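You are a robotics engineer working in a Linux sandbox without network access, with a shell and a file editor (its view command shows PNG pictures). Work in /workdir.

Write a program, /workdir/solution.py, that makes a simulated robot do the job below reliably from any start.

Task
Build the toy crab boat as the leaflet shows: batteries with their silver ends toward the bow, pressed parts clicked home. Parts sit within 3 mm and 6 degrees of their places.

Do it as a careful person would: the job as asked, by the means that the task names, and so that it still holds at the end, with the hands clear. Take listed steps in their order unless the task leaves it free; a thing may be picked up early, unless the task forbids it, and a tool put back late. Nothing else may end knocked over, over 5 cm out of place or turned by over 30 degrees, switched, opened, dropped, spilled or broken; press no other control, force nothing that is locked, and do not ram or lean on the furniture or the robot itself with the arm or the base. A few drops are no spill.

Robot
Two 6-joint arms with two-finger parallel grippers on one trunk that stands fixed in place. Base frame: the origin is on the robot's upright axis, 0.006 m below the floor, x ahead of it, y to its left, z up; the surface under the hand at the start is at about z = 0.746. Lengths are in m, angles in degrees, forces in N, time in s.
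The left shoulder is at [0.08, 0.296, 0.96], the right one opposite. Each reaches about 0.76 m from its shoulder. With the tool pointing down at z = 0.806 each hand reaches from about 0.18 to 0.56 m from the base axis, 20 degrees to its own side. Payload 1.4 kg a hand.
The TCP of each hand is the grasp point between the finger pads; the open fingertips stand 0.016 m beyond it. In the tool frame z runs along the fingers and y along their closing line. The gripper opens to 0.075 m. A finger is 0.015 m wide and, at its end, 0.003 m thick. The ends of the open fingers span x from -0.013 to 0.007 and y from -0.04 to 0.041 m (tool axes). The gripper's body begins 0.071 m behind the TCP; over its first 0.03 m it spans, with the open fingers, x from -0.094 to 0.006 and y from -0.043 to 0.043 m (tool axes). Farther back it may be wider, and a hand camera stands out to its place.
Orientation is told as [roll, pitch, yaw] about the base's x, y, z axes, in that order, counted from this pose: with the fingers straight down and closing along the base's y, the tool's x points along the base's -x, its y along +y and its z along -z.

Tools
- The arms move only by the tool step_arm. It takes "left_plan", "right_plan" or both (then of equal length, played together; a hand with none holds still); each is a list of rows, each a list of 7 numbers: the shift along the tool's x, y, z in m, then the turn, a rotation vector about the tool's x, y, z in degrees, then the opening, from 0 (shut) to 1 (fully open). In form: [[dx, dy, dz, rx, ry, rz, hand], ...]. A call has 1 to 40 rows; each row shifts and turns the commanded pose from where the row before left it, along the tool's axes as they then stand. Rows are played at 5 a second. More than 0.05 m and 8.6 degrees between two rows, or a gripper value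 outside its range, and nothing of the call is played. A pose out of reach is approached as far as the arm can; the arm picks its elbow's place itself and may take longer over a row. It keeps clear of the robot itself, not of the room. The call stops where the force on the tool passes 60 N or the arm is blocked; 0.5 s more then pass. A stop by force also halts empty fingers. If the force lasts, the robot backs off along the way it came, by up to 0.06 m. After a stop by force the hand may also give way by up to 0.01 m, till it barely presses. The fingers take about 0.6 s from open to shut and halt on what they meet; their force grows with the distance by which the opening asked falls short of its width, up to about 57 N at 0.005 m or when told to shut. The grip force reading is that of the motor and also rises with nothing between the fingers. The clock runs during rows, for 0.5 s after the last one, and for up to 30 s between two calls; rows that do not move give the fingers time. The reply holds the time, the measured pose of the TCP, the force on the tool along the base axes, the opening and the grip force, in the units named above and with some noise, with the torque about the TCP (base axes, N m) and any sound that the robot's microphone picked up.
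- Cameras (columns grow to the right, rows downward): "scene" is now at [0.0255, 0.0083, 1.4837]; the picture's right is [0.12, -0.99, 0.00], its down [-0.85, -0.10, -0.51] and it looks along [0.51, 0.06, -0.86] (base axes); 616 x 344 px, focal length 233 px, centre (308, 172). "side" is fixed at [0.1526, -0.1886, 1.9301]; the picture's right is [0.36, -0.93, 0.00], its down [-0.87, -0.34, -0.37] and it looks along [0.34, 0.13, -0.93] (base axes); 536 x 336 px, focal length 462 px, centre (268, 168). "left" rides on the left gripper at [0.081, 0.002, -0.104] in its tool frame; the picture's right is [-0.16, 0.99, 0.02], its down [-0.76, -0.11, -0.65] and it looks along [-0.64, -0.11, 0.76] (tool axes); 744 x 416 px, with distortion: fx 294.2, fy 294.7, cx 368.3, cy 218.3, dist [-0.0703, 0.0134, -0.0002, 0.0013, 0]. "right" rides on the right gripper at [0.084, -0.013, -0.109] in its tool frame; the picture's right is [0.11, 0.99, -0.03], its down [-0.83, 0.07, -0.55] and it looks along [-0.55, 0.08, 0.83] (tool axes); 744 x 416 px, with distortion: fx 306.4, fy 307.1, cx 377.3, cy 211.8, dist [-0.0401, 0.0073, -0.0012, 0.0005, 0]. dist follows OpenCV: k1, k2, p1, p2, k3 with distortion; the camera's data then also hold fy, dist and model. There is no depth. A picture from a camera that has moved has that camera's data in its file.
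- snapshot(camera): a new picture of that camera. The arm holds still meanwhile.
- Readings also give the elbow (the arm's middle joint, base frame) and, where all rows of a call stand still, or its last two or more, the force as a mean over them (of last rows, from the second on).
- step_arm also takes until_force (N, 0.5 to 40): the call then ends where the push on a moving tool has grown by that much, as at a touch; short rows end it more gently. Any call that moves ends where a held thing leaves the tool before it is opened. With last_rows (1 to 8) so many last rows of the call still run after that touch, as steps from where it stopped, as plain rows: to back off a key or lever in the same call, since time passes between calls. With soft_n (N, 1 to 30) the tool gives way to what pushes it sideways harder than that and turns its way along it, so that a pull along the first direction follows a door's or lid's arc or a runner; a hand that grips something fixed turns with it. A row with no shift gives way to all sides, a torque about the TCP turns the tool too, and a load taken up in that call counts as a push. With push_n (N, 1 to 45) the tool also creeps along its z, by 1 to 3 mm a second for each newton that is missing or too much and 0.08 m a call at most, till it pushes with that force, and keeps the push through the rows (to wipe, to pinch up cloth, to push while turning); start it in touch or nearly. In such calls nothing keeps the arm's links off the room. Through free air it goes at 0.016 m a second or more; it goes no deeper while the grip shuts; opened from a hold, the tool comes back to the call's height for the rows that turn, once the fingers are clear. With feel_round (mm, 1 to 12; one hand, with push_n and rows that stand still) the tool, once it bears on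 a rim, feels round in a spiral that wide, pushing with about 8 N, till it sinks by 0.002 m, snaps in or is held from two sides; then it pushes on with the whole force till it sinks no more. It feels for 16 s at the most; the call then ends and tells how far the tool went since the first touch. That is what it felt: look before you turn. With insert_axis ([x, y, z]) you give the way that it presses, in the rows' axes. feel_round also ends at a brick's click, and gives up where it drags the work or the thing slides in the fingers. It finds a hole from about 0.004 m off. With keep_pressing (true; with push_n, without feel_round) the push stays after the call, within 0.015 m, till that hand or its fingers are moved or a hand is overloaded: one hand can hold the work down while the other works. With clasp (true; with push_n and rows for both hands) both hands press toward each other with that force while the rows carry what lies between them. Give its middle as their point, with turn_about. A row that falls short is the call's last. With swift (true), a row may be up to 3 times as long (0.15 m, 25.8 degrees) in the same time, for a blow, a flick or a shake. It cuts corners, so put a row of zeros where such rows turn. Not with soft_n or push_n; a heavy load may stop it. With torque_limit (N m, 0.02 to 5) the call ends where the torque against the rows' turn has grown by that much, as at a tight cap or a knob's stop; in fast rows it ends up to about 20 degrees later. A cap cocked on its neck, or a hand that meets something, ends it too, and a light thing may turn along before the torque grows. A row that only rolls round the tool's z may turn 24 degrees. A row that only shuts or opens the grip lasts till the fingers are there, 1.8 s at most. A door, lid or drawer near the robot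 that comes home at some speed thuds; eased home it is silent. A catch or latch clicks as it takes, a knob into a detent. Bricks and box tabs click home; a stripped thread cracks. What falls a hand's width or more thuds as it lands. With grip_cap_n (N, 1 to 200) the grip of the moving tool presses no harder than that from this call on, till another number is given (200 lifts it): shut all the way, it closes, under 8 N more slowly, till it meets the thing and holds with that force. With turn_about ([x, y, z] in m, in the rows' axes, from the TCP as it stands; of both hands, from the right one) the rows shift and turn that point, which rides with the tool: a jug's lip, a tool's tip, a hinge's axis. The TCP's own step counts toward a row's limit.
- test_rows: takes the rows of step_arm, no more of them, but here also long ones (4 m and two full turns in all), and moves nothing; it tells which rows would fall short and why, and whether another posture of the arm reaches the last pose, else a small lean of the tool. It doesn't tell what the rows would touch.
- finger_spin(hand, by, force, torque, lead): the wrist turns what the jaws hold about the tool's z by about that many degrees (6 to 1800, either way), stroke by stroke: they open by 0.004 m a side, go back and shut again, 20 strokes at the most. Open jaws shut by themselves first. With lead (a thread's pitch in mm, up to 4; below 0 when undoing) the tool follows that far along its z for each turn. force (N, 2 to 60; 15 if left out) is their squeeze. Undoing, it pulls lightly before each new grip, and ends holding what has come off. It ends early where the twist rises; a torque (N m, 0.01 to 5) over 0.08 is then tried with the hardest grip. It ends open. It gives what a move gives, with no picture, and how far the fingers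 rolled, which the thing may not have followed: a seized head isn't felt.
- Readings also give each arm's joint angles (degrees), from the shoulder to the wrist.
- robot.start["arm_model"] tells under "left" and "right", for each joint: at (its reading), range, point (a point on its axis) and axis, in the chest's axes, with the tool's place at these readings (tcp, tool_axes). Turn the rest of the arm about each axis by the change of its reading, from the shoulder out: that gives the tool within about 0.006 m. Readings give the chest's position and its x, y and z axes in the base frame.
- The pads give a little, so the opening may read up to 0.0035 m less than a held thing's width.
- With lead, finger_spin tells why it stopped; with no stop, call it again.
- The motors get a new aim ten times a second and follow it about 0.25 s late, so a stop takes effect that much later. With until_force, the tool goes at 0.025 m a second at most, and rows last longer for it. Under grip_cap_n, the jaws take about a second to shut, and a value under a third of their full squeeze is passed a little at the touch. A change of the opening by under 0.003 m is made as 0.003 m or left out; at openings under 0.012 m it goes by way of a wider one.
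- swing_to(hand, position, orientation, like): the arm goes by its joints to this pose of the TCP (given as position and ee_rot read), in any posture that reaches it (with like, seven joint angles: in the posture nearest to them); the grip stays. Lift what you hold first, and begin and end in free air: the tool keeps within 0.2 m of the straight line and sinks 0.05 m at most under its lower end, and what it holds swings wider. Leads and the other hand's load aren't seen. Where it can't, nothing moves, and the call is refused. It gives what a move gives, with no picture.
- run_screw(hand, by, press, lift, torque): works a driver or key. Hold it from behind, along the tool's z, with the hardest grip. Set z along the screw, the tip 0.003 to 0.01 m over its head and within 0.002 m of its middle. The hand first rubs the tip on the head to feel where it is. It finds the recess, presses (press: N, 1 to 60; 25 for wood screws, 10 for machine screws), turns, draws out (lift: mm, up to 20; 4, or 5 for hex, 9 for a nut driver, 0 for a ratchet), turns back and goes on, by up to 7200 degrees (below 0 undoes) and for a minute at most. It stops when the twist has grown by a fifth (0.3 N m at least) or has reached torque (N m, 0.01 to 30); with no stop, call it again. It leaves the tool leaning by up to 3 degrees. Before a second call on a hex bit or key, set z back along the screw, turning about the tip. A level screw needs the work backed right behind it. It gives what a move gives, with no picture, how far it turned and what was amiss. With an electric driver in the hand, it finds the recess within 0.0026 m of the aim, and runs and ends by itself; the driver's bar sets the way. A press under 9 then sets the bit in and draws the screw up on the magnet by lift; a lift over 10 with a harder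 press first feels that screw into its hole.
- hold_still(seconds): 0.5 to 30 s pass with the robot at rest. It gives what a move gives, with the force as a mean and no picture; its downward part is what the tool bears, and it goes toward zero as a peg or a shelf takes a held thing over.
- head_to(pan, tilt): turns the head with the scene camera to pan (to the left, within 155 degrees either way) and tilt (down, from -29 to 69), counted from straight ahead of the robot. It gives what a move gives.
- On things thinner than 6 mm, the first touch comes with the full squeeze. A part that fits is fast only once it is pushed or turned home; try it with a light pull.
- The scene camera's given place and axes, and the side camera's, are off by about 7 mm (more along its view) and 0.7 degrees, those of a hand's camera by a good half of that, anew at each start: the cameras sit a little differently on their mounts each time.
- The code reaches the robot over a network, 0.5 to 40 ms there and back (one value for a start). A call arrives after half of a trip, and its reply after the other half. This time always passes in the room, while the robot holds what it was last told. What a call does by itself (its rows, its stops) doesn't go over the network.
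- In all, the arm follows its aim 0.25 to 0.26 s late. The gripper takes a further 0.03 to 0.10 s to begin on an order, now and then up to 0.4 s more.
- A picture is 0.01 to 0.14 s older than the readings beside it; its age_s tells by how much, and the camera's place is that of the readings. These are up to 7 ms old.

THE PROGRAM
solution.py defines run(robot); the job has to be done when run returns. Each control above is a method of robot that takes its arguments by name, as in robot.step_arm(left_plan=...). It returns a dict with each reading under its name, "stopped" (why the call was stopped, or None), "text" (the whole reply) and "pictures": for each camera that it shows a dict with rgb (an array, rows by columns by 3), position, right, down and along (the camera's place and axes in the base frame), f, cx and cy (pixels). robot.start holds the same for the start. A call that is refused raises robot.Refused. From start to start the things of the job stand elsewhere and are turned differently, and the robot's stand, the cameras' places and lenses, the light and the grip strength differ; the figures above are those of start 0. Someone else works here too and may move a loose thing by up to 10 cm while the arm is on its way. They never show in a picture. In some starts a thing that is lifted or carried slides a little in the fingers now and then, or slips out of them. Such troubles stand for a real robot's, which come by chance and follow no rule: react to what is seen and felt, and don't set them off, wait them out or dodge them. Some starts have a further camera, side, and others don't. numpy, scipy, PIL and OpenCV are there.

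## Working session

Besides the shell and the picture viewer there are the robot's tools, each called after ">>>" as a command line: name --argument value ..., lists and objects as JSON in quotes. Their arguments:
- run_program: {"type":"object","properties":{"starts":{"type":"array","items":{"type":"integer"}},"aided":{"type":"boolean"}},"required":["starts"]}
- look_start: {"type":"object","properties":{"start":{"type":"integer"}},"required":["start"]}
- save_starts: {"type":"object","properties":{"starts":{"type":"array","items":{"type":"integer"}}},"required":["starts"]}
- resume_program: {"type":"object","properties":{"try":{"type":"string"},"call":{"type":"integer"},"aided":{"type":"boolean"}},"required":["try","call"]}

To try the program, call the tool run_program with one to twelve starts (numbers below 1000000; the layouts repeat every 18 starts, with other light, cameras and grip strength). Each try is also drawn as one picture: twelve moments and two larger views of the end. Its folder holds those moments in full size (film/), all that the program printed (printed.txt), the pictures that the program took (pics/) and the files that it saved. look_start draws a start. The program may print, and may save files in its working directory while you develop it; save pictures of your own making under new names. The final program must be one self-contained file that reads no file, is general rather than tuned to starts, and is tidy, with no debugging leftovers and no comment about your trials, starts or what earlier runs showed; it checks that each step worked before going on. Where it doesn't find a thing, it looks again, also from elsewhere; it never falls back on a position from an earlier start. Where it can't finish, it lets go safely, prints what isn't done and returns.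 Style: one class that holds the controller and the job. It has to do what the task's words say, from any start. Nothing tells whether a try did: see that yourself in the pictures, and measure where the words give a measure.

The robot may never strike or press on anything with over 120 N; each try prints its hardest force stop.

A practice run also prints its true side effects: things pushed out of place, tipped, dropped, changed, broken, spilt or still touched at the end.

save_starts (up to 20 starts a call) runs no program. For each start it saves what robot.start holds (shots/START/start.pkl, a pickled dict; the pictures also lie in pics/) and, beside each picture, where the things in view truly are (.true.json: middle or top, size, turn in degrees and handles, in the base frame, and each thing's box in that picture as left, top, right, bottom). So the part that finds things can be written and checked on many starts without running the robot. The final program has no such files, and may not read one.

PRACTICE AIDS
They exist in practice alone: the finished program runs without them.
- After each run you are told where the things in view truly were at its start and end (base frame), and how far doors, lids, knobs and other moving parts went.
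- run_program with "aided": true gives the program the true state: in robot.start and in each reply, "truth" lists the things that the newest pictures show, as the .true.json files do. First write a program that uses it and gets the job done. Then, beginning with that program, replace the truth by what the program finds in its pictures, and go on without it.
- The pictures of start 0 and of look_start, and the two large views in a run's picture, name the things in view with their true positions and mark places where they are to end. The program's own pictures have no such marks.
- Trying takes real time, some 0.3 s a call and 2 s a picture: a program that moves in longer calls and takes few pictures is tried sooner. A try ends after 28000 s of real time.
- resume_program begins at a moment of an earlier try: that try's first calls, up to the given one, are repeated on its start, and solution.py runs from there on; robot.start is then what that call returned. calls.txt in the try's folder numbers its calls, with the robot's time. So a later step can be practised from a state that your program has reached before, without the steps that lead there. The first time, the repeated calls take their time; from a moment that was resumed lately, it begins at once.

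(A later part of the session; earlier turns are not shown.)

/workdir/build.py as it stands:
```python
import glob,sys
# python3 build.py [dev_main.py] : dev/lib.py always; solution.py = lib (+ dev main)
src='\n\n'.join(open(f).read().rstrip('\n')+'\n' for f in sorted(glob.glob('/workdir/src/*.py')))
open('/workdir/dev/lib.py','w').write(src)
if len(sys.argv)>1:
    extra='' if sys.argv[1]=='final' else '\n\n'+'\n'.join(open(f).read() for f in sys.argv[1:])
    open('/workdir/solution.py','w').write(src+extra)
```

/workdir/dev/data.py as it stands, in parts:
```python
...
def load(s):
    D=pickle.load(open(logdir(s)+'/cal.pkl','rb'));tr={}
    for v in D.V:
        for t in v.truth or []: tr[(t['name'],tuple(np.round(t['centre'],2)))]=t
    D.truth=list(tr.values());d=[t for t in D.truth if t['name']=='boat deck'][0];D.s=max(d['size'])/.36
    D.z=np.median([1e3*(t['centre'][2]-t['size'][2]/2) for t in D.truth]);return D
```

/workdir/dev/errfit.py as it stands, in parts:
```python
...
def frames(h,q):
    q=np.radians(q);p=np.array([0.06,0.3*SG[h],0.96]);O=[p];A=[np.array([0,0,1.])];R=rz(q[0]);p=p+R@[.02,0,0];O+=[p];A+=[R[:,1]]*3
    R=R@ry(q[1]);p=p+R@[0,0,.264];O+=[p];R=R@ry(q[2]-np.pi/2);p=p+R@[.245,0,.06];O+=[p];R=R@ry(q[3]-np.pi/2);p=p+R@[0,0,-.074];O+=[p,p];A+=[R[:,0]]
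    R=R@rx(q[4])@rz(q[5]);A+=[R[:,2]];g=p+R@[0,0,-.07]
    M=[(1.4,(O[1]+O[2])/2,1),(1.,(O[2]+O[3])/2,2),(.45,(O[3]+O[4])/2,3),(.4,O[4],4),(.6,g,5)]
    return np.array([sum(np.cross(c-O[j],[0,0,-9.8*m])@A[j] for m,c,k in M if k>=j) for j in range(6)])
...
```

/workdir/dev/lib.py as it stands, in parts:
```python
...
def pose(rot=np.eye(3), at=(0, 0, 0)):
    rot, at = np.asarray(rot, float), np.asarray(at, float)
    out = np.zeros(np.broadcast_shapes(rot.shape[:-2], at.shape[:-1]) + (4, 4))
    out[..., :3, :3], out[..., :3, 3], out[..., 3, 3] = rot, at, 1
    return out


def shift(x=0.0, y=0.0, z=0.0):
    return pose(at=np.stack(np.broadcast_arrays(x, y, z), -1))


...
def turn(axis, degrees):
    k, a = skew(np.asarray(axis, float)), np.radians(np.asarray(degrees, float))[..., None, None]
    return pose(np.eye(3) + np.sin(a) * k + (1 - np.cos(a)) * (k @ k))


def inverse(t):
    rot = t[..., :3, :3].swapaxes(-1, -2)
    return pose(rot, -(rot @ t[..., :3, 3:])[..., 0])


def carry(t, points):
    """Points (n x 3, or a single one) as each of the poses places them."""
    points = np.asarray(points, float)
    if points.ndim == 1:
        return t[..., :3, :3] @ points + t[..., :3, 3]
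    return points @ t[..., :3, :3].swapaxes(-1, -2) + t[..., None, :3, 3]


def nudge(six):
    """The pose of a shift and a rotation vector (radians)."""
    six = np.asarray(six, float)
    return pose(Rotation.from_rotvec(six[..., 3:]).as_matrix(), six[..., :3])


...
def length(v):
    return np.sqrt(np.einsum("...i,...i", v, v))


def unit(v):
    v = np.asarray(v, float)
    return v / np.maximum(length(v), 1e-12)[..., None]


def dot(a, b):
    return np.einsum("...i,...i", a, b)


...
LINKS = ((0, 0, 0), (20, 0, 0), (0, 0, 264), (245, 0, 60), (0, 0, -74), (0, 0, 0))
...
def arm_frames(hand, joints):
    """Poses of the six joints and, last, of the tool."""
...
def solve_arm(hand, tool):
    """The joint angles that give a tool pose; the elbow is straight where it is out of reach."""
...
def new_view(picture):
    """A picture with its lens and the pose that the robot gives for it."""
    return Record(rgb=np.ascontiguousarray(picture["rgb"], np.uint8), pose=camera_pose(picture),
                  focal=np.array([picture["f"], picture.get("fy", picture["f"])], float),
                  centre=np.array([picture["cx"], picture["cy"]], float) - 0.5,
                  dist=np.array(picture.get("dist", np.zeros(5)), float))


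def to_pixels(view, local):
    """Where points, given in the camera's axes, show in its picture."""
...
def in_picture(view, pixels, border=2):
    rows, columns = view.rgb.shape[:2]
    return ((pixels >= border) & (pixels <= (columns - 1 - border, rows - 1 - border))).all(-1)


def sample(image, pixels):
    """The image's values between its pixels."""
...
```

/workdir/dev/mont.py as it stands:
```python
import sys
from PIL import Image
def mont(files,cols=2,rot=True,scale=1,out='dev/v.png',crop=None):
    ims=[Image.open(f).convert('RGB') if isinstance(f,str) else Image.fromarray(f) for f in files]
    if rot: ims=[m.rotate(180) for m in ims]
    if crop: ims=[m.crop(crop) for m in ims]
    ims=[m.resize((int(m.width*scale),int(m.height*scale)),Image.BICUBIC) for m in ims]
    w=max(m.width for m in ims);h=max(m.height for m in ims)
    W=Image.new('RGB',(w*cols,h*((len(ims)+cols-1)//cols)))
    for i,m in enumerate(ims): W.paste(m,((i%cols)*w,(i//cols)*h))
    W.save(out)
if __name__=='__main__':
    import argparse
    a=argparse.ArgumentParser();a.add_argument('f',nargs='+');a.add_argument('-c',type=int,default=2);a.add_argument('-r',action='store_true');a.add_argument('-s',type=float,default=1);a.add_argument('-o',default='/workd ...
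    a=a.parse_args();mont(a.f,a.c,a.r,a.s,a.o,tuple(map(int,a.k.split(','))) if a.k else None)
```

View /workdir/dev/v.png

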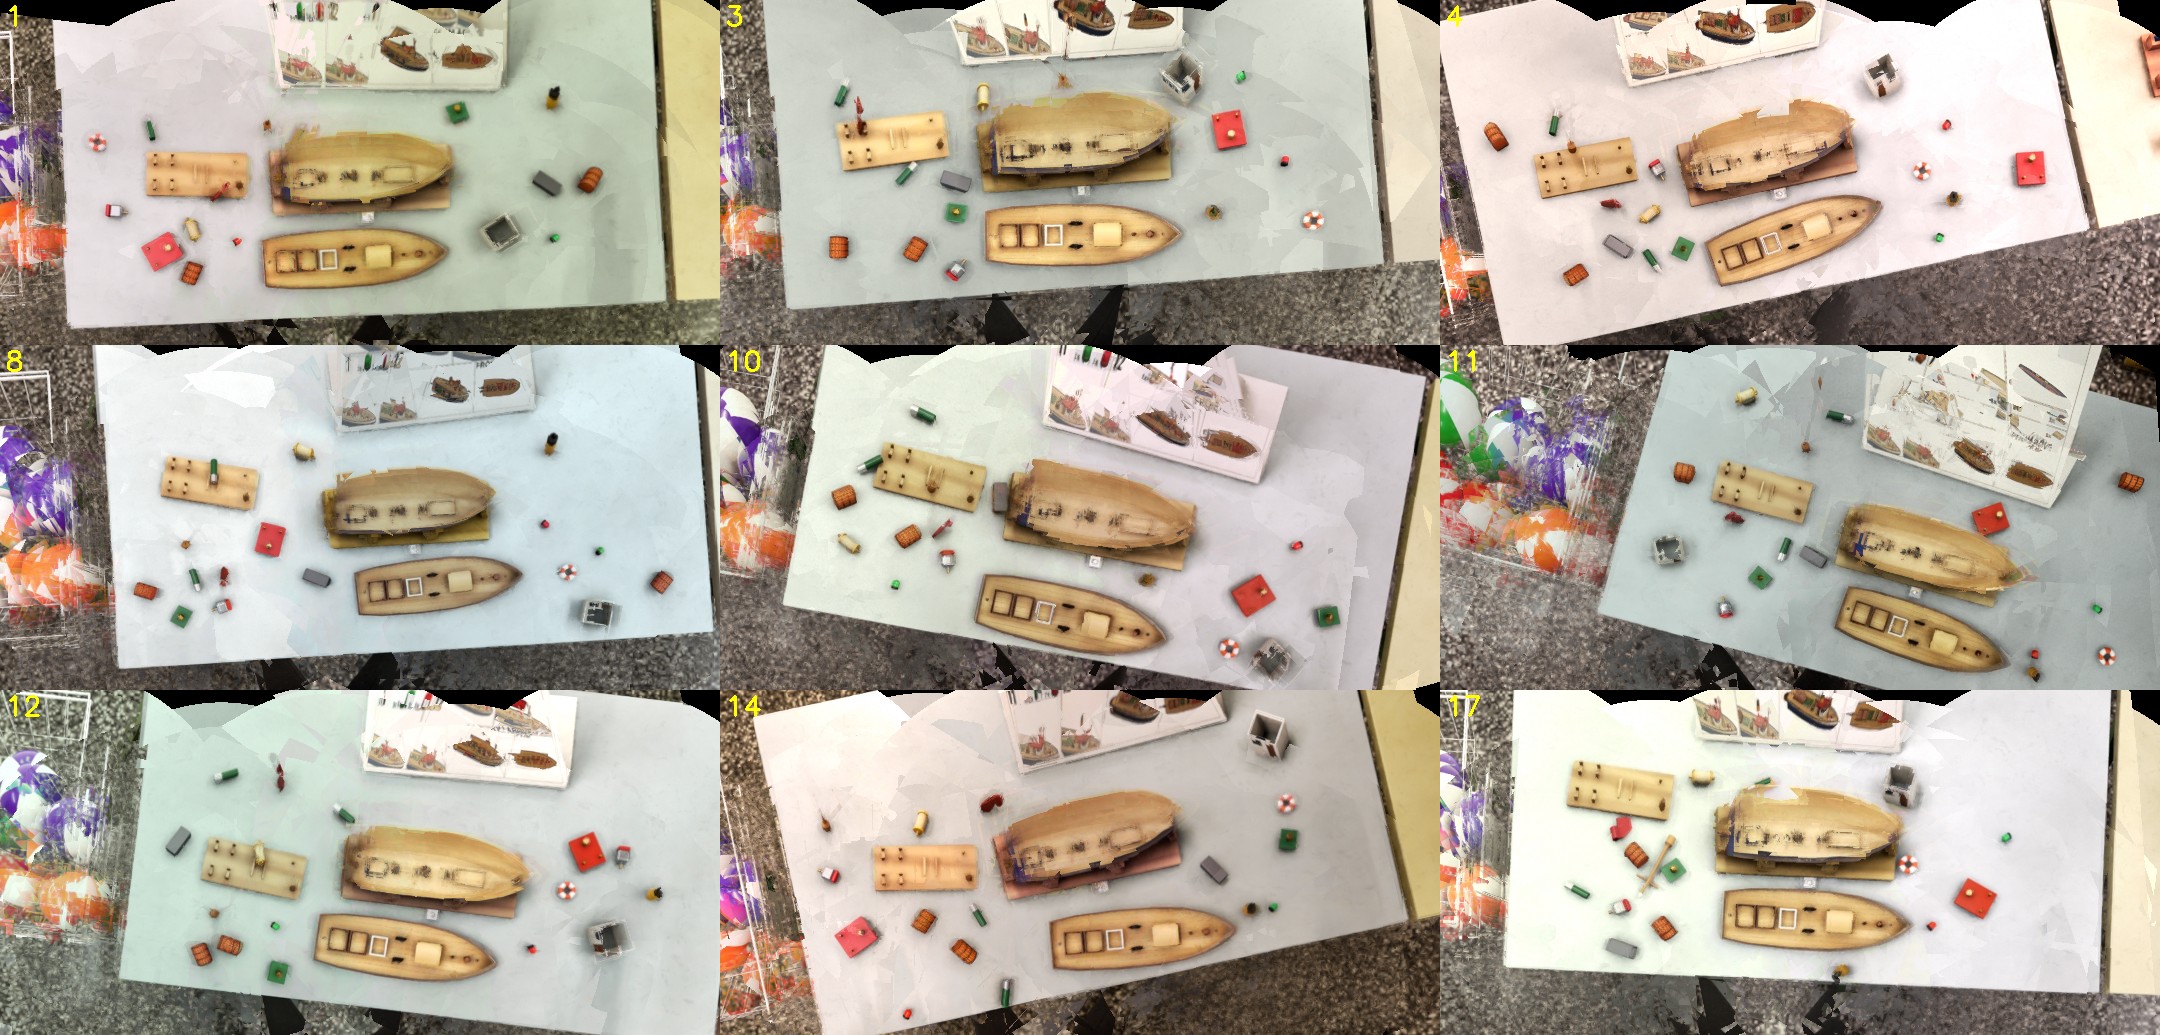

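```bash
cd /workdir && cat > src/30_mesh.py <<'EOF'
# ---------------------------------------------------------------- meshes

PAINTS = {
    "any": (0, 0, 0, 9, 9, 9),
    "robot": (0, 0, 0, 9, 9, 9),
    "table": (0, 0, 0, 9, 9, 9),
    "wood": (0, 0, 0, 9, 9, 9),
    "brown": (0, 0, 0, 9, 9, 9),
    "slipway": (0, 0, 0, 9, 9, 9),
    "spar": (0, 0, 0, 9, 9, 9),
    "blue": (0, 0, 0, 9, 9, 9),
    "oxide": (0, 0, 0, 9, 9, 9),
    "black": (0, 0, 0, 9, 9, 9),
    "white": (0, 0, 0, 9, 9, 9),
    "steel": (0, 0, 0, 9, 9, 9),
    "lead": (0, 0, 0, 9, 9, 9),
    "brass": (0, 0, 0, 9, 9, 9),
    "red": (0, 0, 0, 9, 9, 9),
    "cell": (0, 0, 0, 9, 9, 9),
    "green": (0, 0, 0, 9, 9, 9),
    "net": (0, 0, 0, 9, 9, 9),
    "orange": (0, 0, 0, 9, 9, 9),
    "yellow": (0, 0, 0, 9, 9, 9),
    "rope": (0, 0, 0, 9, 9, 9),
    "glass": (0, 0, 0, 9, 9, 9),
    "red lamp": (0, 0, 0, 9, 9, 9),
    "green lamp": (0, 0, 0, 9, 9, 9),
}
PAINT = {name: number for number, name in enumerate(PAINTS)}
ALONG_X, ALONG_Y = turn(Y, 90), turn(X, 90)


def loft(rings, paints, at=np.eye(4), hollow=False):
    """A skin over rings of corners, capped at both ends or, if hollow, closed from the last ring to the first.

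    There is one paint for all, one for each band, or one for each facet."""
    rings = np.array(rings, float)
    count, size = rings.shape[:2]
    here = np.arange(count * size).reshape(count, size)
    ahead, bands = np.roll(here, -1, 1), count if hollow else count - 1
    a, b, c, d = here[:bands], ahead[:bands], np.roll(ahead, -1, 0)[:bands], np.roll(here, -1, 0)[:bands]
    paints = np.vectorize(PAINT.get)(paints)
    paints = np.broadcast_to(paints[:, None] if paints.ndim == 1 else paints, a.shape)
    faces, colours = [np.stack([a, b, c], -1), np.stack([a, c, d], -1)], [paints, paints]
    if not hollow:
        hub = np.full(size, count * size)
        faces += [np.stack([hub, ahead[0], here[0]], -1)[None], np.stack([hub + 1, here[-1], ahead[-1]], -1)[None]]
        colours += [paints[:1], paints[-1:]]
    corners = np.vstack([*rings, rings[0].mean(0), rings[-1].mean(0)])
    return carry(at, corners), np.vstack(faces).reshape(-1, 3), np.vstack(colours).ravel()


def oblong(long, wide, z):
    return [(a * long / 2, b * wide / 2, z) for a, b in ((1, 1), (-1, 1), (-1, -1), (1, -1))]


def block(paint, x, y, long, wide, low, high):
    return loft([oblong(long, wide, low), oblong(long, wide, high)], paint, shift(x, y))


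def fence(paint, x, long, wide, wall, low, high):
    inner = long - 2 * wall, wide - 2 * wall
    return loft([oblong(long, wide, low), oblong(long, wide, high), oblong(*inner, high), oblong(*inner, low)],
                paint, shift(x), hollow=True)


def lathe(paints, profile, at=np.eye(4), hollow=False, facets=24):
    a = np.arange(facets) * 2 * np.pi / facets
    circle = np.c_[np.cos(a), np.sin(a), 0 * a] / np.sinc(1 / facets)
    return loft([radius * circle + z * Z for radius, z in profile], paints, at, hollow)


def rod(paint, radius, low, high, at=np.eye(4)):
    return lathe(paint, [(radius, low), (radius, high)], at, facets=24 if radius > 5 else 12)


def peg(paint, x, y, radius, low, high, chamfer):
    return lathe(paint, [(radius, low), (radius, high - chamfer), (radius - chamfer, high)], shift(x, y), facets=16)


def slab(paint, outline, low, high, at=np.eye(4)):
    return loft([[(x, y, z) for x, y in outline] for z in (low, high)], paint, at)


def mesh_of(solids, scale=1.0):
    """Joins solids, and lists their edges with the faces on either side."""
    first = np.cumsum([0] + [len(solid[0]) for solid in solids])
    corners = scale * np.vstack([solid[0] for solid in solids])
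    faces = np.vstack([solid[1] + offset for solid, offset in zip(solids, first)])
    paints = np.concatenate([solid[2] for solid in solids])
    a, b, c = corners[faces.T]
    doubled = np.cross(b - a, c - a)
    normals = unit(doubled)
    sides = np.sort(np.stack([faces, np.roll(faces, -1, 1)], -1).reshape(-1, 2), 1)
    order = np.lexsort(sides.T)
    left, right = order[::2] // 3, order[1::2] // 3
    marked = (dot(normals[left], normals[right]) < 0.8) | (paints[left] != paints[right])
    kept = marked | (dot(normals[left], normals[right]) < 0.99999)
    middle = (corners.min(0) + corners.max(0)) / 2
    return Record(corners=corners, faces=faces, paints=paints, normals=normals, areas=length(doubled) / 2,
                  edges=sides[order[::2]][kept], beside=np.c_[left, right][kept], marked=marked[kept],
                  middle=middle, radius=length(corners - middle).max())
EOF
cat > src/35_shapes.py <<'EOF'
# ---------------------------------------------------------------- the kit, at its nominal size

# Every shape has x toward the bow and z up, as it sits in the finished boat.
STATIONS = np.array([-180, -140, -100, -60, -20, 20, 50, 80, 110, 135, 160, 180])
BEAM = np.array([46.0, 52.5, 56.0, 57.8, 58.0, 57.3, 55.0, 50.5, 42.5, 32.5, 19.0, 2.0])


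def waterline(z, breadth=1, inset=0, stern=-180, stem=180):
    x = stern + (STATIONS + 180) * (stem - stern) / 360
    port = np.stack(np.broadcast_arrays(x, np.maximum(BEAM * breadth - inset, 0.3), z), 1)
    return np.vstack([port * (1, -1, 1), port[::-1]])


def hull_shape():
    floor, rim, stern, inside, wall = 21.0, 64.0, -180.0, -176.0, 4.0
    shell = [waterline(16, 0.45, 0, stern, 150.0), waterline(22.0, 0.76, 0, stern, 155.0),
             waterline(31.0, 0.89, 0, stern, 162.0), waterline(rim, 1.0, 0, stern, 180.0),
             waterline(rim, 1, wall, inside, 172.0), waterline(33.0, 0.89, wall, inside, 155.0),
             waterline(floor, 0.6, wall, inside, 145.0)]
    wide, tall, bed = 11.0, 33.0, 24.0
    saddle = [(-wide, 17), (wide, 17), (wide, tall), (7, tall), (6, bed + 3), (0, bed), (-6, bed + 3), (-7, tall),
              (-wide, tall)]
    post, pin, top = 5.5, 3.0, 70.0
    return [loft(shell, ["oxide", "oxide", "blue", "wood", "wood", "wood"]),
            fence("black", -122.5, 38.0, 30.6, 2.7, floor, 25.5), fence("wood", 58.2, 60.5, 31.0, 2.7, floor, 25.5),
            *[slab("black", saddle, x - 3, x + 3, ALONG_X @ turn(Z, 90)) for x in (-83.0, -49.0, -23.0, 11.0)],
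            *[solid for x in (-166.0, 146.0) for solid in (rod("wood", post, floor, rim, shift(x)),
                                                           peg("wood", x, 0, pin, rim, top, 1))],
            peg("brass", -189.0, 0, 3.0, 31, 53.0, 1), block("brass", -187.0, 0, 16.0, 14.0, 26.0, 31.0),
            block("slipway", -17.5, 0, 345.0, 130.0, 0, 8.0),
            *[block("steel", -10, y, 26, 26, 0, 4) for y in (-80, 80)]]


def deck_shape():
    top, wall = 4.0, 3.0
    rail = np.interp(STATIONS, (-180, -20, 50, 110, 180), (12.0, 12.0, 14.0, 18.0, 24.0))
    tray = [waterline(0), waterline(rail - 1.5), waterline(rail), waterline(rail, 1, wall, wall - 180, 175),
            waterline(rail - 1.5, 1, wall, wall - 180, 175), waterline(top, 1, wall, wall - 180, 175),
            waterline(top, 1, wall + 1, wall - 179, 173)]
    long, wide, frame, high = 36.0, 46.0, 2.6, 8.0
    foot, head, tall, notch, out, thick = 10.5, 7.0, 22.0, 14.5, 21.5, 2.0
    cheek = [(-foot, top), (foot, top), (head, tall), (3, tall), (3, notch + 3), (0, notch), (-3, notch + 3),
             (-3, tall), (-head, tall)]
    return [loft(tray, ["white", "brown", "brown", "brown", "white", "wood"]),
            *[fence("brown", x, long, wide, frame, top, high) for x in (-136.0, -95.0)],
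            fence("white", -53.0, 32.0, 38.0, 3.0, top, 10.0),
            *[slab("black", cheek, y - thick, y + thick, shift(-13.0) @ ALONG_Y) for y in (-out, out)],
            block("wood", 47.0, 0, 49.0, 43.0, top, 16.0), peg("wood", 94.0, 0, 3.0, top, 14.0, 1),
            peg("brown", 124.0, 0, 6.5, top, 18.0, 1),
            *[rod("brown", 3.3, 1, top + 1 / 20, shift(x)) for x in (-166.0, 146.0)]]


def rack_shape():
    top = 6.0
    return [block("wood", 0, 0, 196.0, 92.0, 0, top), rod("wood", 3.0, top, 18.0, shift(73.0, 25.0)),
            rod("wood", 6.0, top, 30.0, shift(76.0, -23.0)), rod("wood", 3.0, top, 50.0, shift(76.0, -23.0)),
            *[block("wood", x, y, 6.0, 20.0, top, 16.0) for x in (-83.0, -49.0) for y in (-24.0, 24.0)],
            *[block("wood", x, 0, 4.0, 36.0, top, 10.0) for x in (-3.0, 20.0)]]


def ballast_shape():
    return [block("lead", 0, 0, 54.0, 24.0, 0, 16.0)]


def motor_shape():
    wide, tall, long = 24.0, 18.0, 16.0
    axle = shift(z=tall / 2) @ ALONG_X
    return [loft([oblong(tall, wide, x) for x in (-long, 8.0, long)], ["steel", "red"], axle),
            rod("steel", 1.2, -22, -long, axle), rod("brass", 3.0, -26.0, -21.0, axle)]


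def battery_shape():
    radius, end = 7.0, 24.5
    return [lathe(["cell", "steel"], [(radius, -end), (radius, 10.0), (radius, end)], ALONG_X)]


def rudder_shape():
    radius, bore, foot, thick, aft, crown, fore = 6.75, 3.4, 18.0, 1.8, -36.0, 38.5, -9.5
    blade = [(-31.5, 0), (fore, 0), (fore, 20), (-6, 20), (-6, crown), (-16.5, crown), (aft, 21.0), (aft, 4.0)]
    return [lathe("oxide", [(radius, foot), (radius, 42), (bore, 42), (bore, foot)], hollow=True),
            slab("oxide", blade, -thick, thick, ALONG_Y)]


def creel_shape():
    base, half, spring, top, end = 4.0, 14.0, 11.0, 25.5, 19.0
    arch = [(half * np.cos(a), spring + (top - spring) * np.sin(a)) for a in np.linspace(0, np.pi, 11)]
    return [block("brown", 0, 0, 30.0, 40.0, 0, base), slab("net", [(half, base), *arch, (-half, base)], -end, end, ALONG_Y)]


def drum_shape():
    flange, inner, outer = 11.0, 15.0, 18.0
    return [rod("rope", 9.0, -inner, inner, ALONG_Y), rod("brass", 2.5, -26, 26, ALONG_Y),
            rod("brass", flange, inner, outer, ALONG_Y), rod("brass", flange, -outer, -inner, ALONG_Y)]


def hatch_shape():
    under, top = 5.0, 8.0
    return [block("green", 0, 0, 25, 31, 0, under), block("green", 0, 0, 34.0, 40.0, under, top),
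            peg("brass", 0, 0, 6.0, top, 20.0, 1.0)]


def mast_shape():
    foot, neck = 8.0, 14.0
    return [lathe("spar", [(foot, 0), (foot, 13.0), (4.0, neck), (3.0, 124)]),
            rod("spar", 2.0, -26, 26, shift(z=97.0) @ ALONG_Y), peg("white", 0, 0, 4.0, 124.0, 133, 2)]


def ring_shape():
    a = np.arange(12) * np.pi / 6
    radius, half = 12.5, 5.0
    return [lathe([["orange"] * 3 + ["white"] * 3] * np.ones((1, 1), int)[0, 0] and [(["orange"] * 3 + ["white"] * 3) * 4],
                  np.c_[radius + 5.0 * np.cos(a), half + half * np.sin(a)], hollow=True)]


def wheelhouse_shape():
    long, wide, sill, lintel = 56.0, 50.0, 24.0, 36.0
    return [fence("white", 0, long, wide, 3.0, 0, 42.0),
            *[block("glass", long / 2, y, 1, 11.0, sill, lintel) for y in (-15.0, 0, 15.0)],
            *[block("glass", 14.0, y, 16.0, 1, sill, lintel) for y in (-wide / 2, wide / 2)],
            *[block("brown", -14.0, y, 18.0, 1, 2.0, 34.0) for y in (-wide / 2, wide / 2)]]


def roof_shape():
    under, top = 5.0, 9.0
    return [block("red", 0, 0, 49, 43, 0, under), block("red", 0, 0, 66.0, 56.0, under, top),
            peg("wood", -14.0, 0, 6.0, top, 23.0, 1.0),
            *[peg("brass", 20.0, y, 2.0, top, 17.0, 1 / 2) for y in (-18.0, 18.0)]]


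def light_shape(paint):
    radius, glass, base = 6.8, 6.5, 4.0
    return [rod("black", radius, 0, base), lathe(paint, [(glass, base), (glass, 14.0), (3.5, 17.0)])]


def stack_shape():
    radius, bore, top = 10.5, 6.4, 35.0
    return [lathe(["yellow", "black", "black", "black", "yellow"],
                  [(radius, 0), (radius, 26.0), (radius, top), (bore, top), (bore, 0)], hollow=True)]
EOF
python3 - <<'EOF'
s=open('/workdir/src/35_shapes.py').read()
s=s.replace('''[["orange"] * 3 + ["white"] * 3] * np.ones((1, 1), int)[0, 0] and ''','')
open('/workdir/src/35_shapes.py','w').write(s)
s=open('/workdir/src/30_mesh.py').read()
s=s.replace('''def slab(paint, outline, low, high, at=np.eye(4)):
    return loft([[(x, y, z) for x, y in outline] for z in (low, high)], paint, at)
''','''def slab(paint, outline, low, high, at=np.eye(4), hub=None):
    """A plate; where its outline is notched, hub is a point from which all of the outline is in sight."""
    corners, faces, paints = loft([[(x, y, z) for x, y in outline] for z in (low, high)], paint)
    if hub:
        corners[-2:, :2] = hub
    return carry(at, corners), faces, paints
''')
open('/workdir/src/30_mesh.py','w').write(s)
s=open('/workdir/src/35_shapes.py').read()
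s=s.replace('''    saddle = [(-wide, 17), (wide, 17), (wide, tall), (7, tall), (6, bed + 3), (0, bed), (-6, bed + 3), (-7, tall),
              (-wide, tall)]
''','''    saddle = [(0, floor), (wide, floor), (wide, tall), (7, tall), (6, bed + 3), (0, bed)]
''').replace('''            *[slab("black", saddle, x - 3, x + 3, ALONG_X @ turn(Z, 90)) for x in (-83.0, -49.0, -23.0, 11.0)],
''','''            *[slab("black", saddle, -3, 3, shift(x) @ turn(Z, a) @ ALONG_Y, (9, bed))
              for x in (-83.0, -49.0, -23.0, 11.0) for a in (90, -90)],
''').replace('''    cheek = [(-foot, top), (foot, top), (head, tall), (3, tall), (3, notch + 3), (0, notch), (-3, notch + 3),
             (-3, tall), (-head, tall)]
''','''    cheek = [(0, top), (foot, top), (head, tall), (3.5, tall), (3, notch + 3), (0, notch)]
''').replace('''            *[slab("black", cheek, y - thick, y + thick, shift(-13.0) @ ALONG_Y) for y in (-out, out)],
''','''            *[slab("black", cheek, -thick, thick, shift(-13.0, y) @ turn(Z, a) @ ALONG_Y, (6, top + 4))
              for y in (-out, out) for a in (0, 180)],
''')
open('/workdir/src/35_shapes.py','w').write(s)
EOF
cat > src/37_robot.py <<'EOF'
# ---------------------------------------------------------------- the robot's own shape

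# Sections of a finger: z, its two ends along x, and its inner and outer face beyond half the opening.
FINGER = np.array([(-58, -94, 6.3, 2.8, 23), (-50, -76, 6.3, 2.5, 22), (-40, -57, 6.3, 1.8, 19),
                   (-30, -44, 6.3, 1.2, 14.5), (-20, -34, 6.3, .7, 10), (-10, -25, 6.3, .4, 6),
                   (0, -18, 6.3, .2, 4.2), (10, -11, 5.5, 0, 2.5), (15.5, -6, 3, 0, 1.2)])


def finger_shape(side, margin):
    rings = [[(x, side * y, z + margin) for x, y in ((fore + margin, outer + margin), (aft - margin, outer + margin),
                                                     (aft - margin, inner), (fore + margin, inner))][::side]
             for z, aft, fore, inner, outer in FINGER]
    return [loft(rings, "robot")]


FINGER_MESHES = {side: mesh_of(finger_shape(side, 0.8)) for side in (1, -1)}
PALM_MESH = mesh_of([block("robot", -44, 0, 106, 132, -95, -56), block("robot", -44, 0, 80, 80, -230, -95),
                     block("robot", 30, 0, 100, 24, -135, -112)])
CAMERA_MESH = mesh_of([block("robot", 0, 0, 44, 44, -34, 4)])
LINK_MESHES = {j: mesh_of([rod("robot", 58, -50, length(np.array(LINKS[j + 1])) + 50,
                               turn(Y, np.degrees(np.arctan2(LINKS[j + 1][0], LINKS[j + 1][2]))))]) for j in (1, 2, 3)}


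def arm_bodies(frames, opening, mount, own):
    """What of an arm can hide things from a camera, which may be its own."""
    bodies = [(PALM_MESH, frames[6])] + [(FINGER_MESHES[s], frames[6] @ shift(y=s * opening / 2)) for s in (1, -1)]
    if not own:
        bodies += [(CAMERA_MESH, frames[6] @ mount)] + [(LINK_MESHES[j], frames[j]) for j in LINK_MESHES]
    return [Record(mesh=mesh, pose=place) for mesh, place in bodies]
EOF
cat > src/40_edges.py <<'EOF'
# ---------------------------------------------------------------- fitting shapes to pictures

def tint(rgb, white):
    """Brightness, redness and yellowness of colours, where white is the table's colour."""
    red, green, blue = np.moveaxis(rgb / np.float32(white), -1, 0)
    total = red + green + blue + 0.3
    return np.stack([np.log(total / 3.3), (red - green) / total, ((red + green) / 2 - blue) / total], -1)


def paint_distance(tints, paints):
    """Squared distance of tints from paints, in units of each paint's spread."""
    table = np.array(list(PAINTS.values()), np.float32)
    hue = unit(table[:, 1:3] + 1e-6).astype(np.float32)[paints]
    off, spread = tints - table[paints, :3], table[paints, 3:]
    return ((off[..., 0] / spread[..., 0]) ** 2 + (dot(off[..., 1:], hue) / spread[..., 1]) ** 2
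            + ((off[..., 1] * hue[..., 1] - off[..., 2] * hue[..., 0]) / spread[..., 2]) ** 2)


def cast(eye, ways, bodies):
    """What rays from one point meet first: its distance, normal, paint and the body's index (-1 for none)."""
    nearness, normal = np.full(len(ways), 1e-6), np.zeros((len(ways), 3))
    paint, owner = np.zeros(len(ways), int), np.full(len(ways), -1)
    for number, body in enumerate(bodies):
        mesh, rot = body.mesh, body.pose[:3, :3]
        origin = (eye - body.pose[:3, 3]) @ rot
        toward = mesh.middle - origin
        reach = toward @ toward - mesh.radius ** 2
        rays = np.flatnonzero(ways @ (rot @ toward) > np.sqrt(reach)) if reach > 0 else np.arange(len(ways))
        if not len(rays):
            continue
        corners = mesh.corners - origin
        height = dot(mesh.normals, corners[mesh.faces[:, 0]])
        front = np.flatnonzero(height < -1e-6)
        if not len(front):
            continue
        triangles, local = corners[mesh.faces[front].T], (ways[rays] @ rot).astype(np.float32)
        near = local @ (mesh.normals[front] / height[front, None]).T.astype(np.float32)
        for side in unit(np.cross(triangles, triangles[[1, 2, 0]])).astype(np.float32):
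            near *= local @ side.T <= 1e-6
        face = near.argmax(1)
        near = near[np.arange(len(rays)), face]
        closer = near > nearness[rays]
        rays, face = rays[closer], front[face[closer]]
        nearness[rays], normal[rays], paint[rays], owner[rays] = near[closer], mesh.normals[face] @ rot.T, mesh.paints[face], number
    return 1 / nearness, normal, paint, owner


def visible_edges(view, body, scene, most=260):
    """Points along the edges of a body that should show in a picture, with the paints on their two sides."""
    mesh, to_camera, eye = body.mesh, inverse(view.pose) @ body.pose, view.pose[:3, 3]
    corners = carry(to_camera, mesh.corners)
    facing = (dot(mesh.normals @ to_camera[:3, :3].T, corners[mesh.faces[:, 0]]) < 0)[mesh.beside].sum(1)
    edges = mesh.edges[(facing == 1) | (mesh.marked & (facing == 2))]
    a, b = corners[edges.T]
    run = np.cumsum(np.r_[0, length(unit(a) - unit(b)) * view.focal[0]])
    steps = np.arange(0.7, run[-1], max(2.0, run[-1] / most))
    edge = np.searchsorted(run, steps) - 1
    share = (steps - run[edge]) / np.diff(run)[edge]
    points, along = a[edge] + share[:, None] * (b - a)[edge], unit(b - a)[edge]
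    kept = np.flatnonzero((points[:, 2] > 25) & in_picture(view, to_pixels(view, points), 4))
    points, along = points[kept], along[kept]
    sight, aside = unit(points), unit(np.cross(points, along)) / view.focal[0]
    ways = unit(sight + np.array([0, -1.3, 1.3])[:, None, None] * aside).reshape(-1, 3) @ view.pose[:3, :3].T
    reach, normal, paint, _ = (np.reshape(x, (3, len(points)) + x.shape[1:]) for x in cast(eye, ways, scene + view.robot))
    shows = (paint[1] != paint[2]) | (dot(normal[1], normal[2]) < 0.85)
    shows &= (reach[0] > length(points) - 0.5) & (paint != PAINT["robot"]).all(0)
    return Record(points=carry(inverse(to_camera), points[shows]), along=along[shows] @ to_camera[:3, :3],
                  paints=paint[1:, shows].T, ends=edges[edge[kept[shows]]], share=share[kept[shows]])


def edge_candidates(view, place, edges, reach):
    """Searches the picture across each edge point: the search lines, and where and how well edges fit on them."""
    to_camera = inverse(view.pose) @ place
    pixels = to_pixels(view, carry(to_camera, edges.points))
    along = unit(to_pixels(view, carry(to_camera, edges.points + 0.05 * edges.along)) - pixels)
    across = along[:, ::-1] * (-1, 1)
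    steps = np.arange(-2 * int(reach) - 5, 2 * int(reach) + 6) / 2
    line = pixels[:, None] + steps[:, None] * across[:, None]
    colour = sum(sample(view.rgb, line + offset * along[:, None]).astype(np.float32) for offset in (-1, 0, 1)) / 3
    slope = length(colour[:, 4:] + colour[:, 3:-1] - colour[:, 1:-3] - colour[:, :-4]) / 3
    before, peak, after = slope[:, :-2], slope[:, 1:-1], slope[:, 2:]
    tints = tint(colour, view.white)
    worth = (peak > before) * (peak >= after) * peak ** 2 / (peak ** 2 + 64)
    for side, part in enumerate((tints[:, :-6], tints[:, 6:])):
        worth = worth * (0.1 + 0.9 / (1 + (paint_distance(part, edges.paints[:, side, None]) / 12) ** 2))
    offset = steps[3:-3] + np.clip((after - before) / np.maximum(2 * (2 * peak - before - after), 1e-3), -1, 1) / 2
    best = np.argsort(-worth, 1)[:, :4]
    return across, dot(pixels, across)[:, None] + np.take_along_axis(offset, best, 1), np.take_along_axis(worth, best, 1)


def edge_errors(line, blur):
    """For each edge point: how far off the picture's edge is, its weight, its fit, and its gradient in space."""
    view = line.view
    local = carry(inverse(view.pose) @ line.body.pose, line.edges.points * line.stretch)
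    probes = dot(to_pixels(view, local + np.vstack([np.zeros(3), 0.01 * np.eye(3)])[:, None]), line.across)
    off = line.spots - probes[0][:, None]
    like = line.worth * np.exp(-0.5 * (off / blur) ** 2)
    total = like.sum(1)
    return (like * off).sum(1) / (total + 1e-9), total / (total + 0.25), like.max(1), local, 100 * (probes[1:] - probes[0]).T


def fit_edges(views, scene, thing=None, spread=None, anchors=(), carrier=None, reaches=(6, 3), stretch=1e-6):
    """Moves a thing, and the cameras by their slack, till the edges of the thing and the anchors meet the pictures'.

    spread is the covariance of the thing's pose, about its middle and along its own axes; it counts from the
    carrier, if that is the view of the hand that holds it. Gives how well the edges fit, for each body."""
    bodies = ([thing] if thing else []) + list(anchors)
    size, grown = 7 + 6 * len(views), 1.0
    prior, moved = np.eye(size), np.zeros(size)
    prior[6:, 6:] = np.diag(np.concatenate([[stretch]] + [view.slack for view in views]) ** -2)
    if thing:
        prior[:6, :6], pivot = np.linalg.inv(spread), shift(*thing.mesh.middle)
    for reach in reaches:
        lines = []
        for (number, view), body in itertools.product(enumerate(views), bodies):
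            edges = visible_edges(view, body, scene, 900 if body.mesh.radius > 90 else 260)
            if len(edges.points) > 3:
                edges.points = edges.points * (grown if body is thing else 1)
                across, spots, worth = edge_candidates(view, body.pose, edges, reach)
                lines.append(Record(view=view, column=7 + 6 * number, body=body, edges=edges, across=across,
                                    spots=spots, worth=worth, stretch=1.0))
        for blur in np.geomspace(max(reach / 2, 1), max(reach / 5, 0.7), 5):
            normal, pull = prior.copy(), -prior @ moved
            for line in lines:
                line.error, line.weight, line.fit, local, gradient = edge_errors(line, blur)
                rows = np.zeros((len(local), size))
                riders = [(line.column, line.view.pose, -1)]
                if line.body is thing:
                    riders += [(0, thing.pose @ pivot, 1)]
                    riders += [(7 + 6 * n, view.pose, 1) for n, view in enumerate(views) if view is carrier]
                    rows[:, 6] = dot(gradient, local - carry(inverse(line.view.pose), thing.pose[:3, 3]))
                for column, frame, sign in riders:
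                    into = inverse(frame) @ line.view.pose
                    push = sign * gradient @ into[:3, :3].T
                    rows[:, column:column + 6] += np.hstack([push, np.cross(carry(into, local), push)])
                weight = line.weight / blur ** 2 / (1 + line.weight.sum() / 150)
                normal, pull = normal + rows.T @ (rows * weight[:, None]), pull + rows.T @ (weight * line.error)
            change = np.linalg.solve(normal, pull)
            moved += change
            if thing:
                thing.pose, grown = thing.pose @ pivot @ nudge(change[:6]) @ inverse(pivot), grown * (1 + change[6])
            for line in lines:
                line.stretch *= 1 + change[6] * (line.body is thing)
            for view, step in zip(views, nudge(change[7:].reshape(-1, 6))):
                if view is carrier:
                    thing.pose = view.pose @ step @ inverse(view.pose) @ thing.pose
                view.pose = view.pose @ step
    fits = [np.concatenate([[]] + [line.fit for line in lines if line.body is body]) for body in bodies]
    return Record(scores=[fit.sum() / (len(fit) + 5) for fit in fits], counts=[len(fit) for fit in fits],
                  spread=np.linalg.inv(normal)[:6, :6], grown=grown, lines=lines)


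def upright_spread(place, level, height, lean, swing):
    """A pose's covariance along its own axes, from spreads that are given about the room's vertical."""
    into = np.kron(np.eye(2), place[:3, :3].T)
    return into @ np.diag([level, level, height, *np.radians([lean, lean, swing])]) ** 2 @ into.T
EOF
python3 build.py
cat > dev/vis.py <<'EOF'
from data import *
import lib,copy
KIND={'ballast bar':'ballast','boat motor':'motor','battery':'battery','boat rudder':'rudder','boat deck':'deck','toy creel':'creel','winch drum':'drum','fish hatch':'hatch','boat mast':'mast','life ring':'ring','wheelhouse':'wheelhouse','cabin roof':'roof','red side light':'red light','green side light':'green light','smoke stack':'stack'}
def solids(k,ns=vars(lib)): return ns['light_shape'](k.split()[0]+' lamp') if 'light' in k else ns[k+'_shape']()
def table(z): return Record(kind='table',mesh=mesh_of([block('table',500,-50,900,1700,-20,-.05)]),pose=shift(z=z))
def crop(v,at,size,n,bodies,scene,dots=True,aspect=1.):
    a=np.array(at)-v.pose[:3,3];d=length(a);a=a/d;r=unit(np.cross(a,Z));h=int(n*aspect);w=Record(pose=pose(np.stack([r,np.cross(a,r),a],1),v.pose[:3,3]),focal=np.ones(2)*n*d/size,centre=np.array([n/2,h/2]),dist=np.zeros(5))
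    y,x=np.mgrid[:h,:n];P=np.stack([(x-n/2)/w.focal[0],(y-h/2)/w.focal[0],1+0*x],-1);uv=to_pixels(v,carry(inverse(v.pose)@w.pose,P)).astype(np.float32)
    im=cv2.remap(v.rgb,uv,None,cv2.INTER_CUBIC);im=(255*(im/255)**.8).astype(np.uint8)
    for b in bodies if dots else []:
        for p in to_pixels(w,carry(inverse(w.pose)@b.pose,visible_edges(v,b,scene,3000).points)):
            if abs(p).max()<5000: cv2.circle(im,(int(p[0]*16),int(p[1]*16)),11,(0,255,255),-1,cv2.LINE_AA,4)
    return im
def views008():
    V=[]
    for c in pickle.load(open('/workdir/runs/008_start9/cams.pkl','rb')):
        v=new_view(c);v.hand=c['cam'];v.tag=c['tag'];v.white=np.array([200.,190,190]);v.slack=np.array([.3]*3+[.001]*3);v.robot=[]
        for h,(p,R,o) in c['tools'].items():
            T=pose(R,p*1e3);v.robot+=arm_bodies(arm_frames(h,solve_arm(h,T)),o*1e3,shift(82,0,-106),h==v.hand)
        V.append(v)
    return V
def best_views(V,at,k):
    r=[]
    for i,v in enumerate(V):
        L=carry(inverse(v.pose),at)
        if L[2]>20 and in_picture(v,to_pixels(v,L),15) and cast(v.pose[:3,3],unit(at-v.pose[:3,3])[None],v.robot)[0][0]>length(L): r.append((L[2]**2/length(L),i))
    return [V[i] for _,i in sorted(r)[:k]]
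EOF
cat > dev/init9.py <<'EOF'
from vis import *
import meas
V=views008()[2:95];D=load(9);s=D.s;z=747.8;print(s,D.z);TB=table(z);things=[]
for k,T in (('hull',meas.TH),('deck',meas.TD)): things.append(Record(kind=k,mesh=mesh_of(solids(k),s),pose=pose(T[:3,:3],T[:3,3]*1e3)))
things.append(Record(kind='rack',mesh=mesh_of(solids('rack'),s),pose=shift(600,262,z)@turn(Z,-90)))
for t in D.truth+[dict(name='green side light',centre=[.372,-.36,.755],yaw=0)][:17-len(D.truth)]:
    k=KIND[t['name']]
    if k=='deck' or (k=='battery' and t['centre'][0]>.6): continue
    m=mesh_of(solids(k),s);rests=[turn(X,90),turn(X,-90)] if k=='rudder' else [turn(X,90)] if 'light' in k else [np.eye(4)];best=(-1,)
    W=best_views(V,np.array(t['centre'])*1e3,4)
    for r in rests:
      for a in range(0,360,30) if 'light' in k or k=='ring' else (0,90,180,270):
        R=turn(Z,t['yaw']+a)@r;c=carry(R,m.corners);mid=carry(R,m.middle);b=Record(kind=k,mesh=m,pose=shift(t['centre'][0]*1e3-mid[0],t['centre'][1]*1e3-mid[1],z-c[:,2].min())@R)
        f=fit_edges([copy.copy(v) for v in W],[b,TB],b,upright_spread(b.pose,3,2 if k=='rudder' else .3,8 if k=='rudder' else .3,10),reaches=(8,4,3))
        if f.scores[0]>best[0]: best=(f.scores[0],b,a)
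    print(k,round(best[0],2),best[2],end='; ');things.append(best[1])
for b in things[:3]:
    W=best_views(V,b.pose[:3,3],16);best=(-1,);p0=b.pose
    for d in itertools.product((-20,0,20),(-20,0,20),(-8,0,8)) if b.kind=='rack' else [(0,0,0)]:
        b.pose=shift(*d[:2])@p0@turn(Z,d[2]);f=fit_edges([copy.copy(v) for v in W[::2]],[b,TB],b,upright_spread(b.pose,10,.3,.1,5),reaches=(14,8,4,3))
        if f.scores[0]>best[0]: best=(f.scores[0],b.pose)
    b.pose=best[1];print(b.kind,best[0])
pickle.dump((s,z,[(b.kind,b.pose) for b in things]),open('/workdir/dev/poses9.pkl','wb'))
EOF
cat > dev/show9.py <<'EOF'
from vis import *
V=views008()[2:95];s,z,P=pickle.load(open('/workdir/dev/poses9.pkl','rb'));things=[Record(kind=k,mesh=mesh_of(solids(k),s),pose=p) for k,p in P];S=things+[table(z)];ims=[]
for a in sys.argv[2:]:
    k,*o=a.split(':');b=[t for t in things if t.kind==k][0];at=carry(b.pose,b.mesh.middle);size=b.mesh.radius*2.1;ids=(0,2)
    if len(o)>0 and o[0]: ids=eval(o[0]+',')
    if len(o)>1: at=carry(b.pose,np.array(eval(o[1]))*s);size=float(o[2])
    W=best_views(V,at,30)
    for i in ids: ims.append(crop(W[i],at,size,int(sys.argv[1]),[b],S,aspect=1 if len(o)<2 else .6))
mont(ims,1600//int(sys.argv[1]),False,out='/workdir/dev/v.png')
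EOF
cd dev; time python3 init9.py; python3 show9.py 260 ballast motor battery rudder creel drum hatch mast ring wheelhouse roof 'red light' 'green light' stack rack
```

```text
1.027777777777778 747.5
ballast 0.71 180; creel 0.57 180; creel 0.67 0; hatch 0.68 0; drum 0.37 0; wheelhouse 0.42 0; stack 0.73 90; mast 0.53 90; ring 0.68 90; rudder 0.59 0; battery 0.74 0; motor 0.3 0; roof 0.25 0; red light 0.36 0; green light 0.37 210; hull 0.4703421516446393
deck 0.4908419123462569
rack 0.5236162995434002
real	0m9.984s
user	0m9.722s
sys	0m0.174s
```

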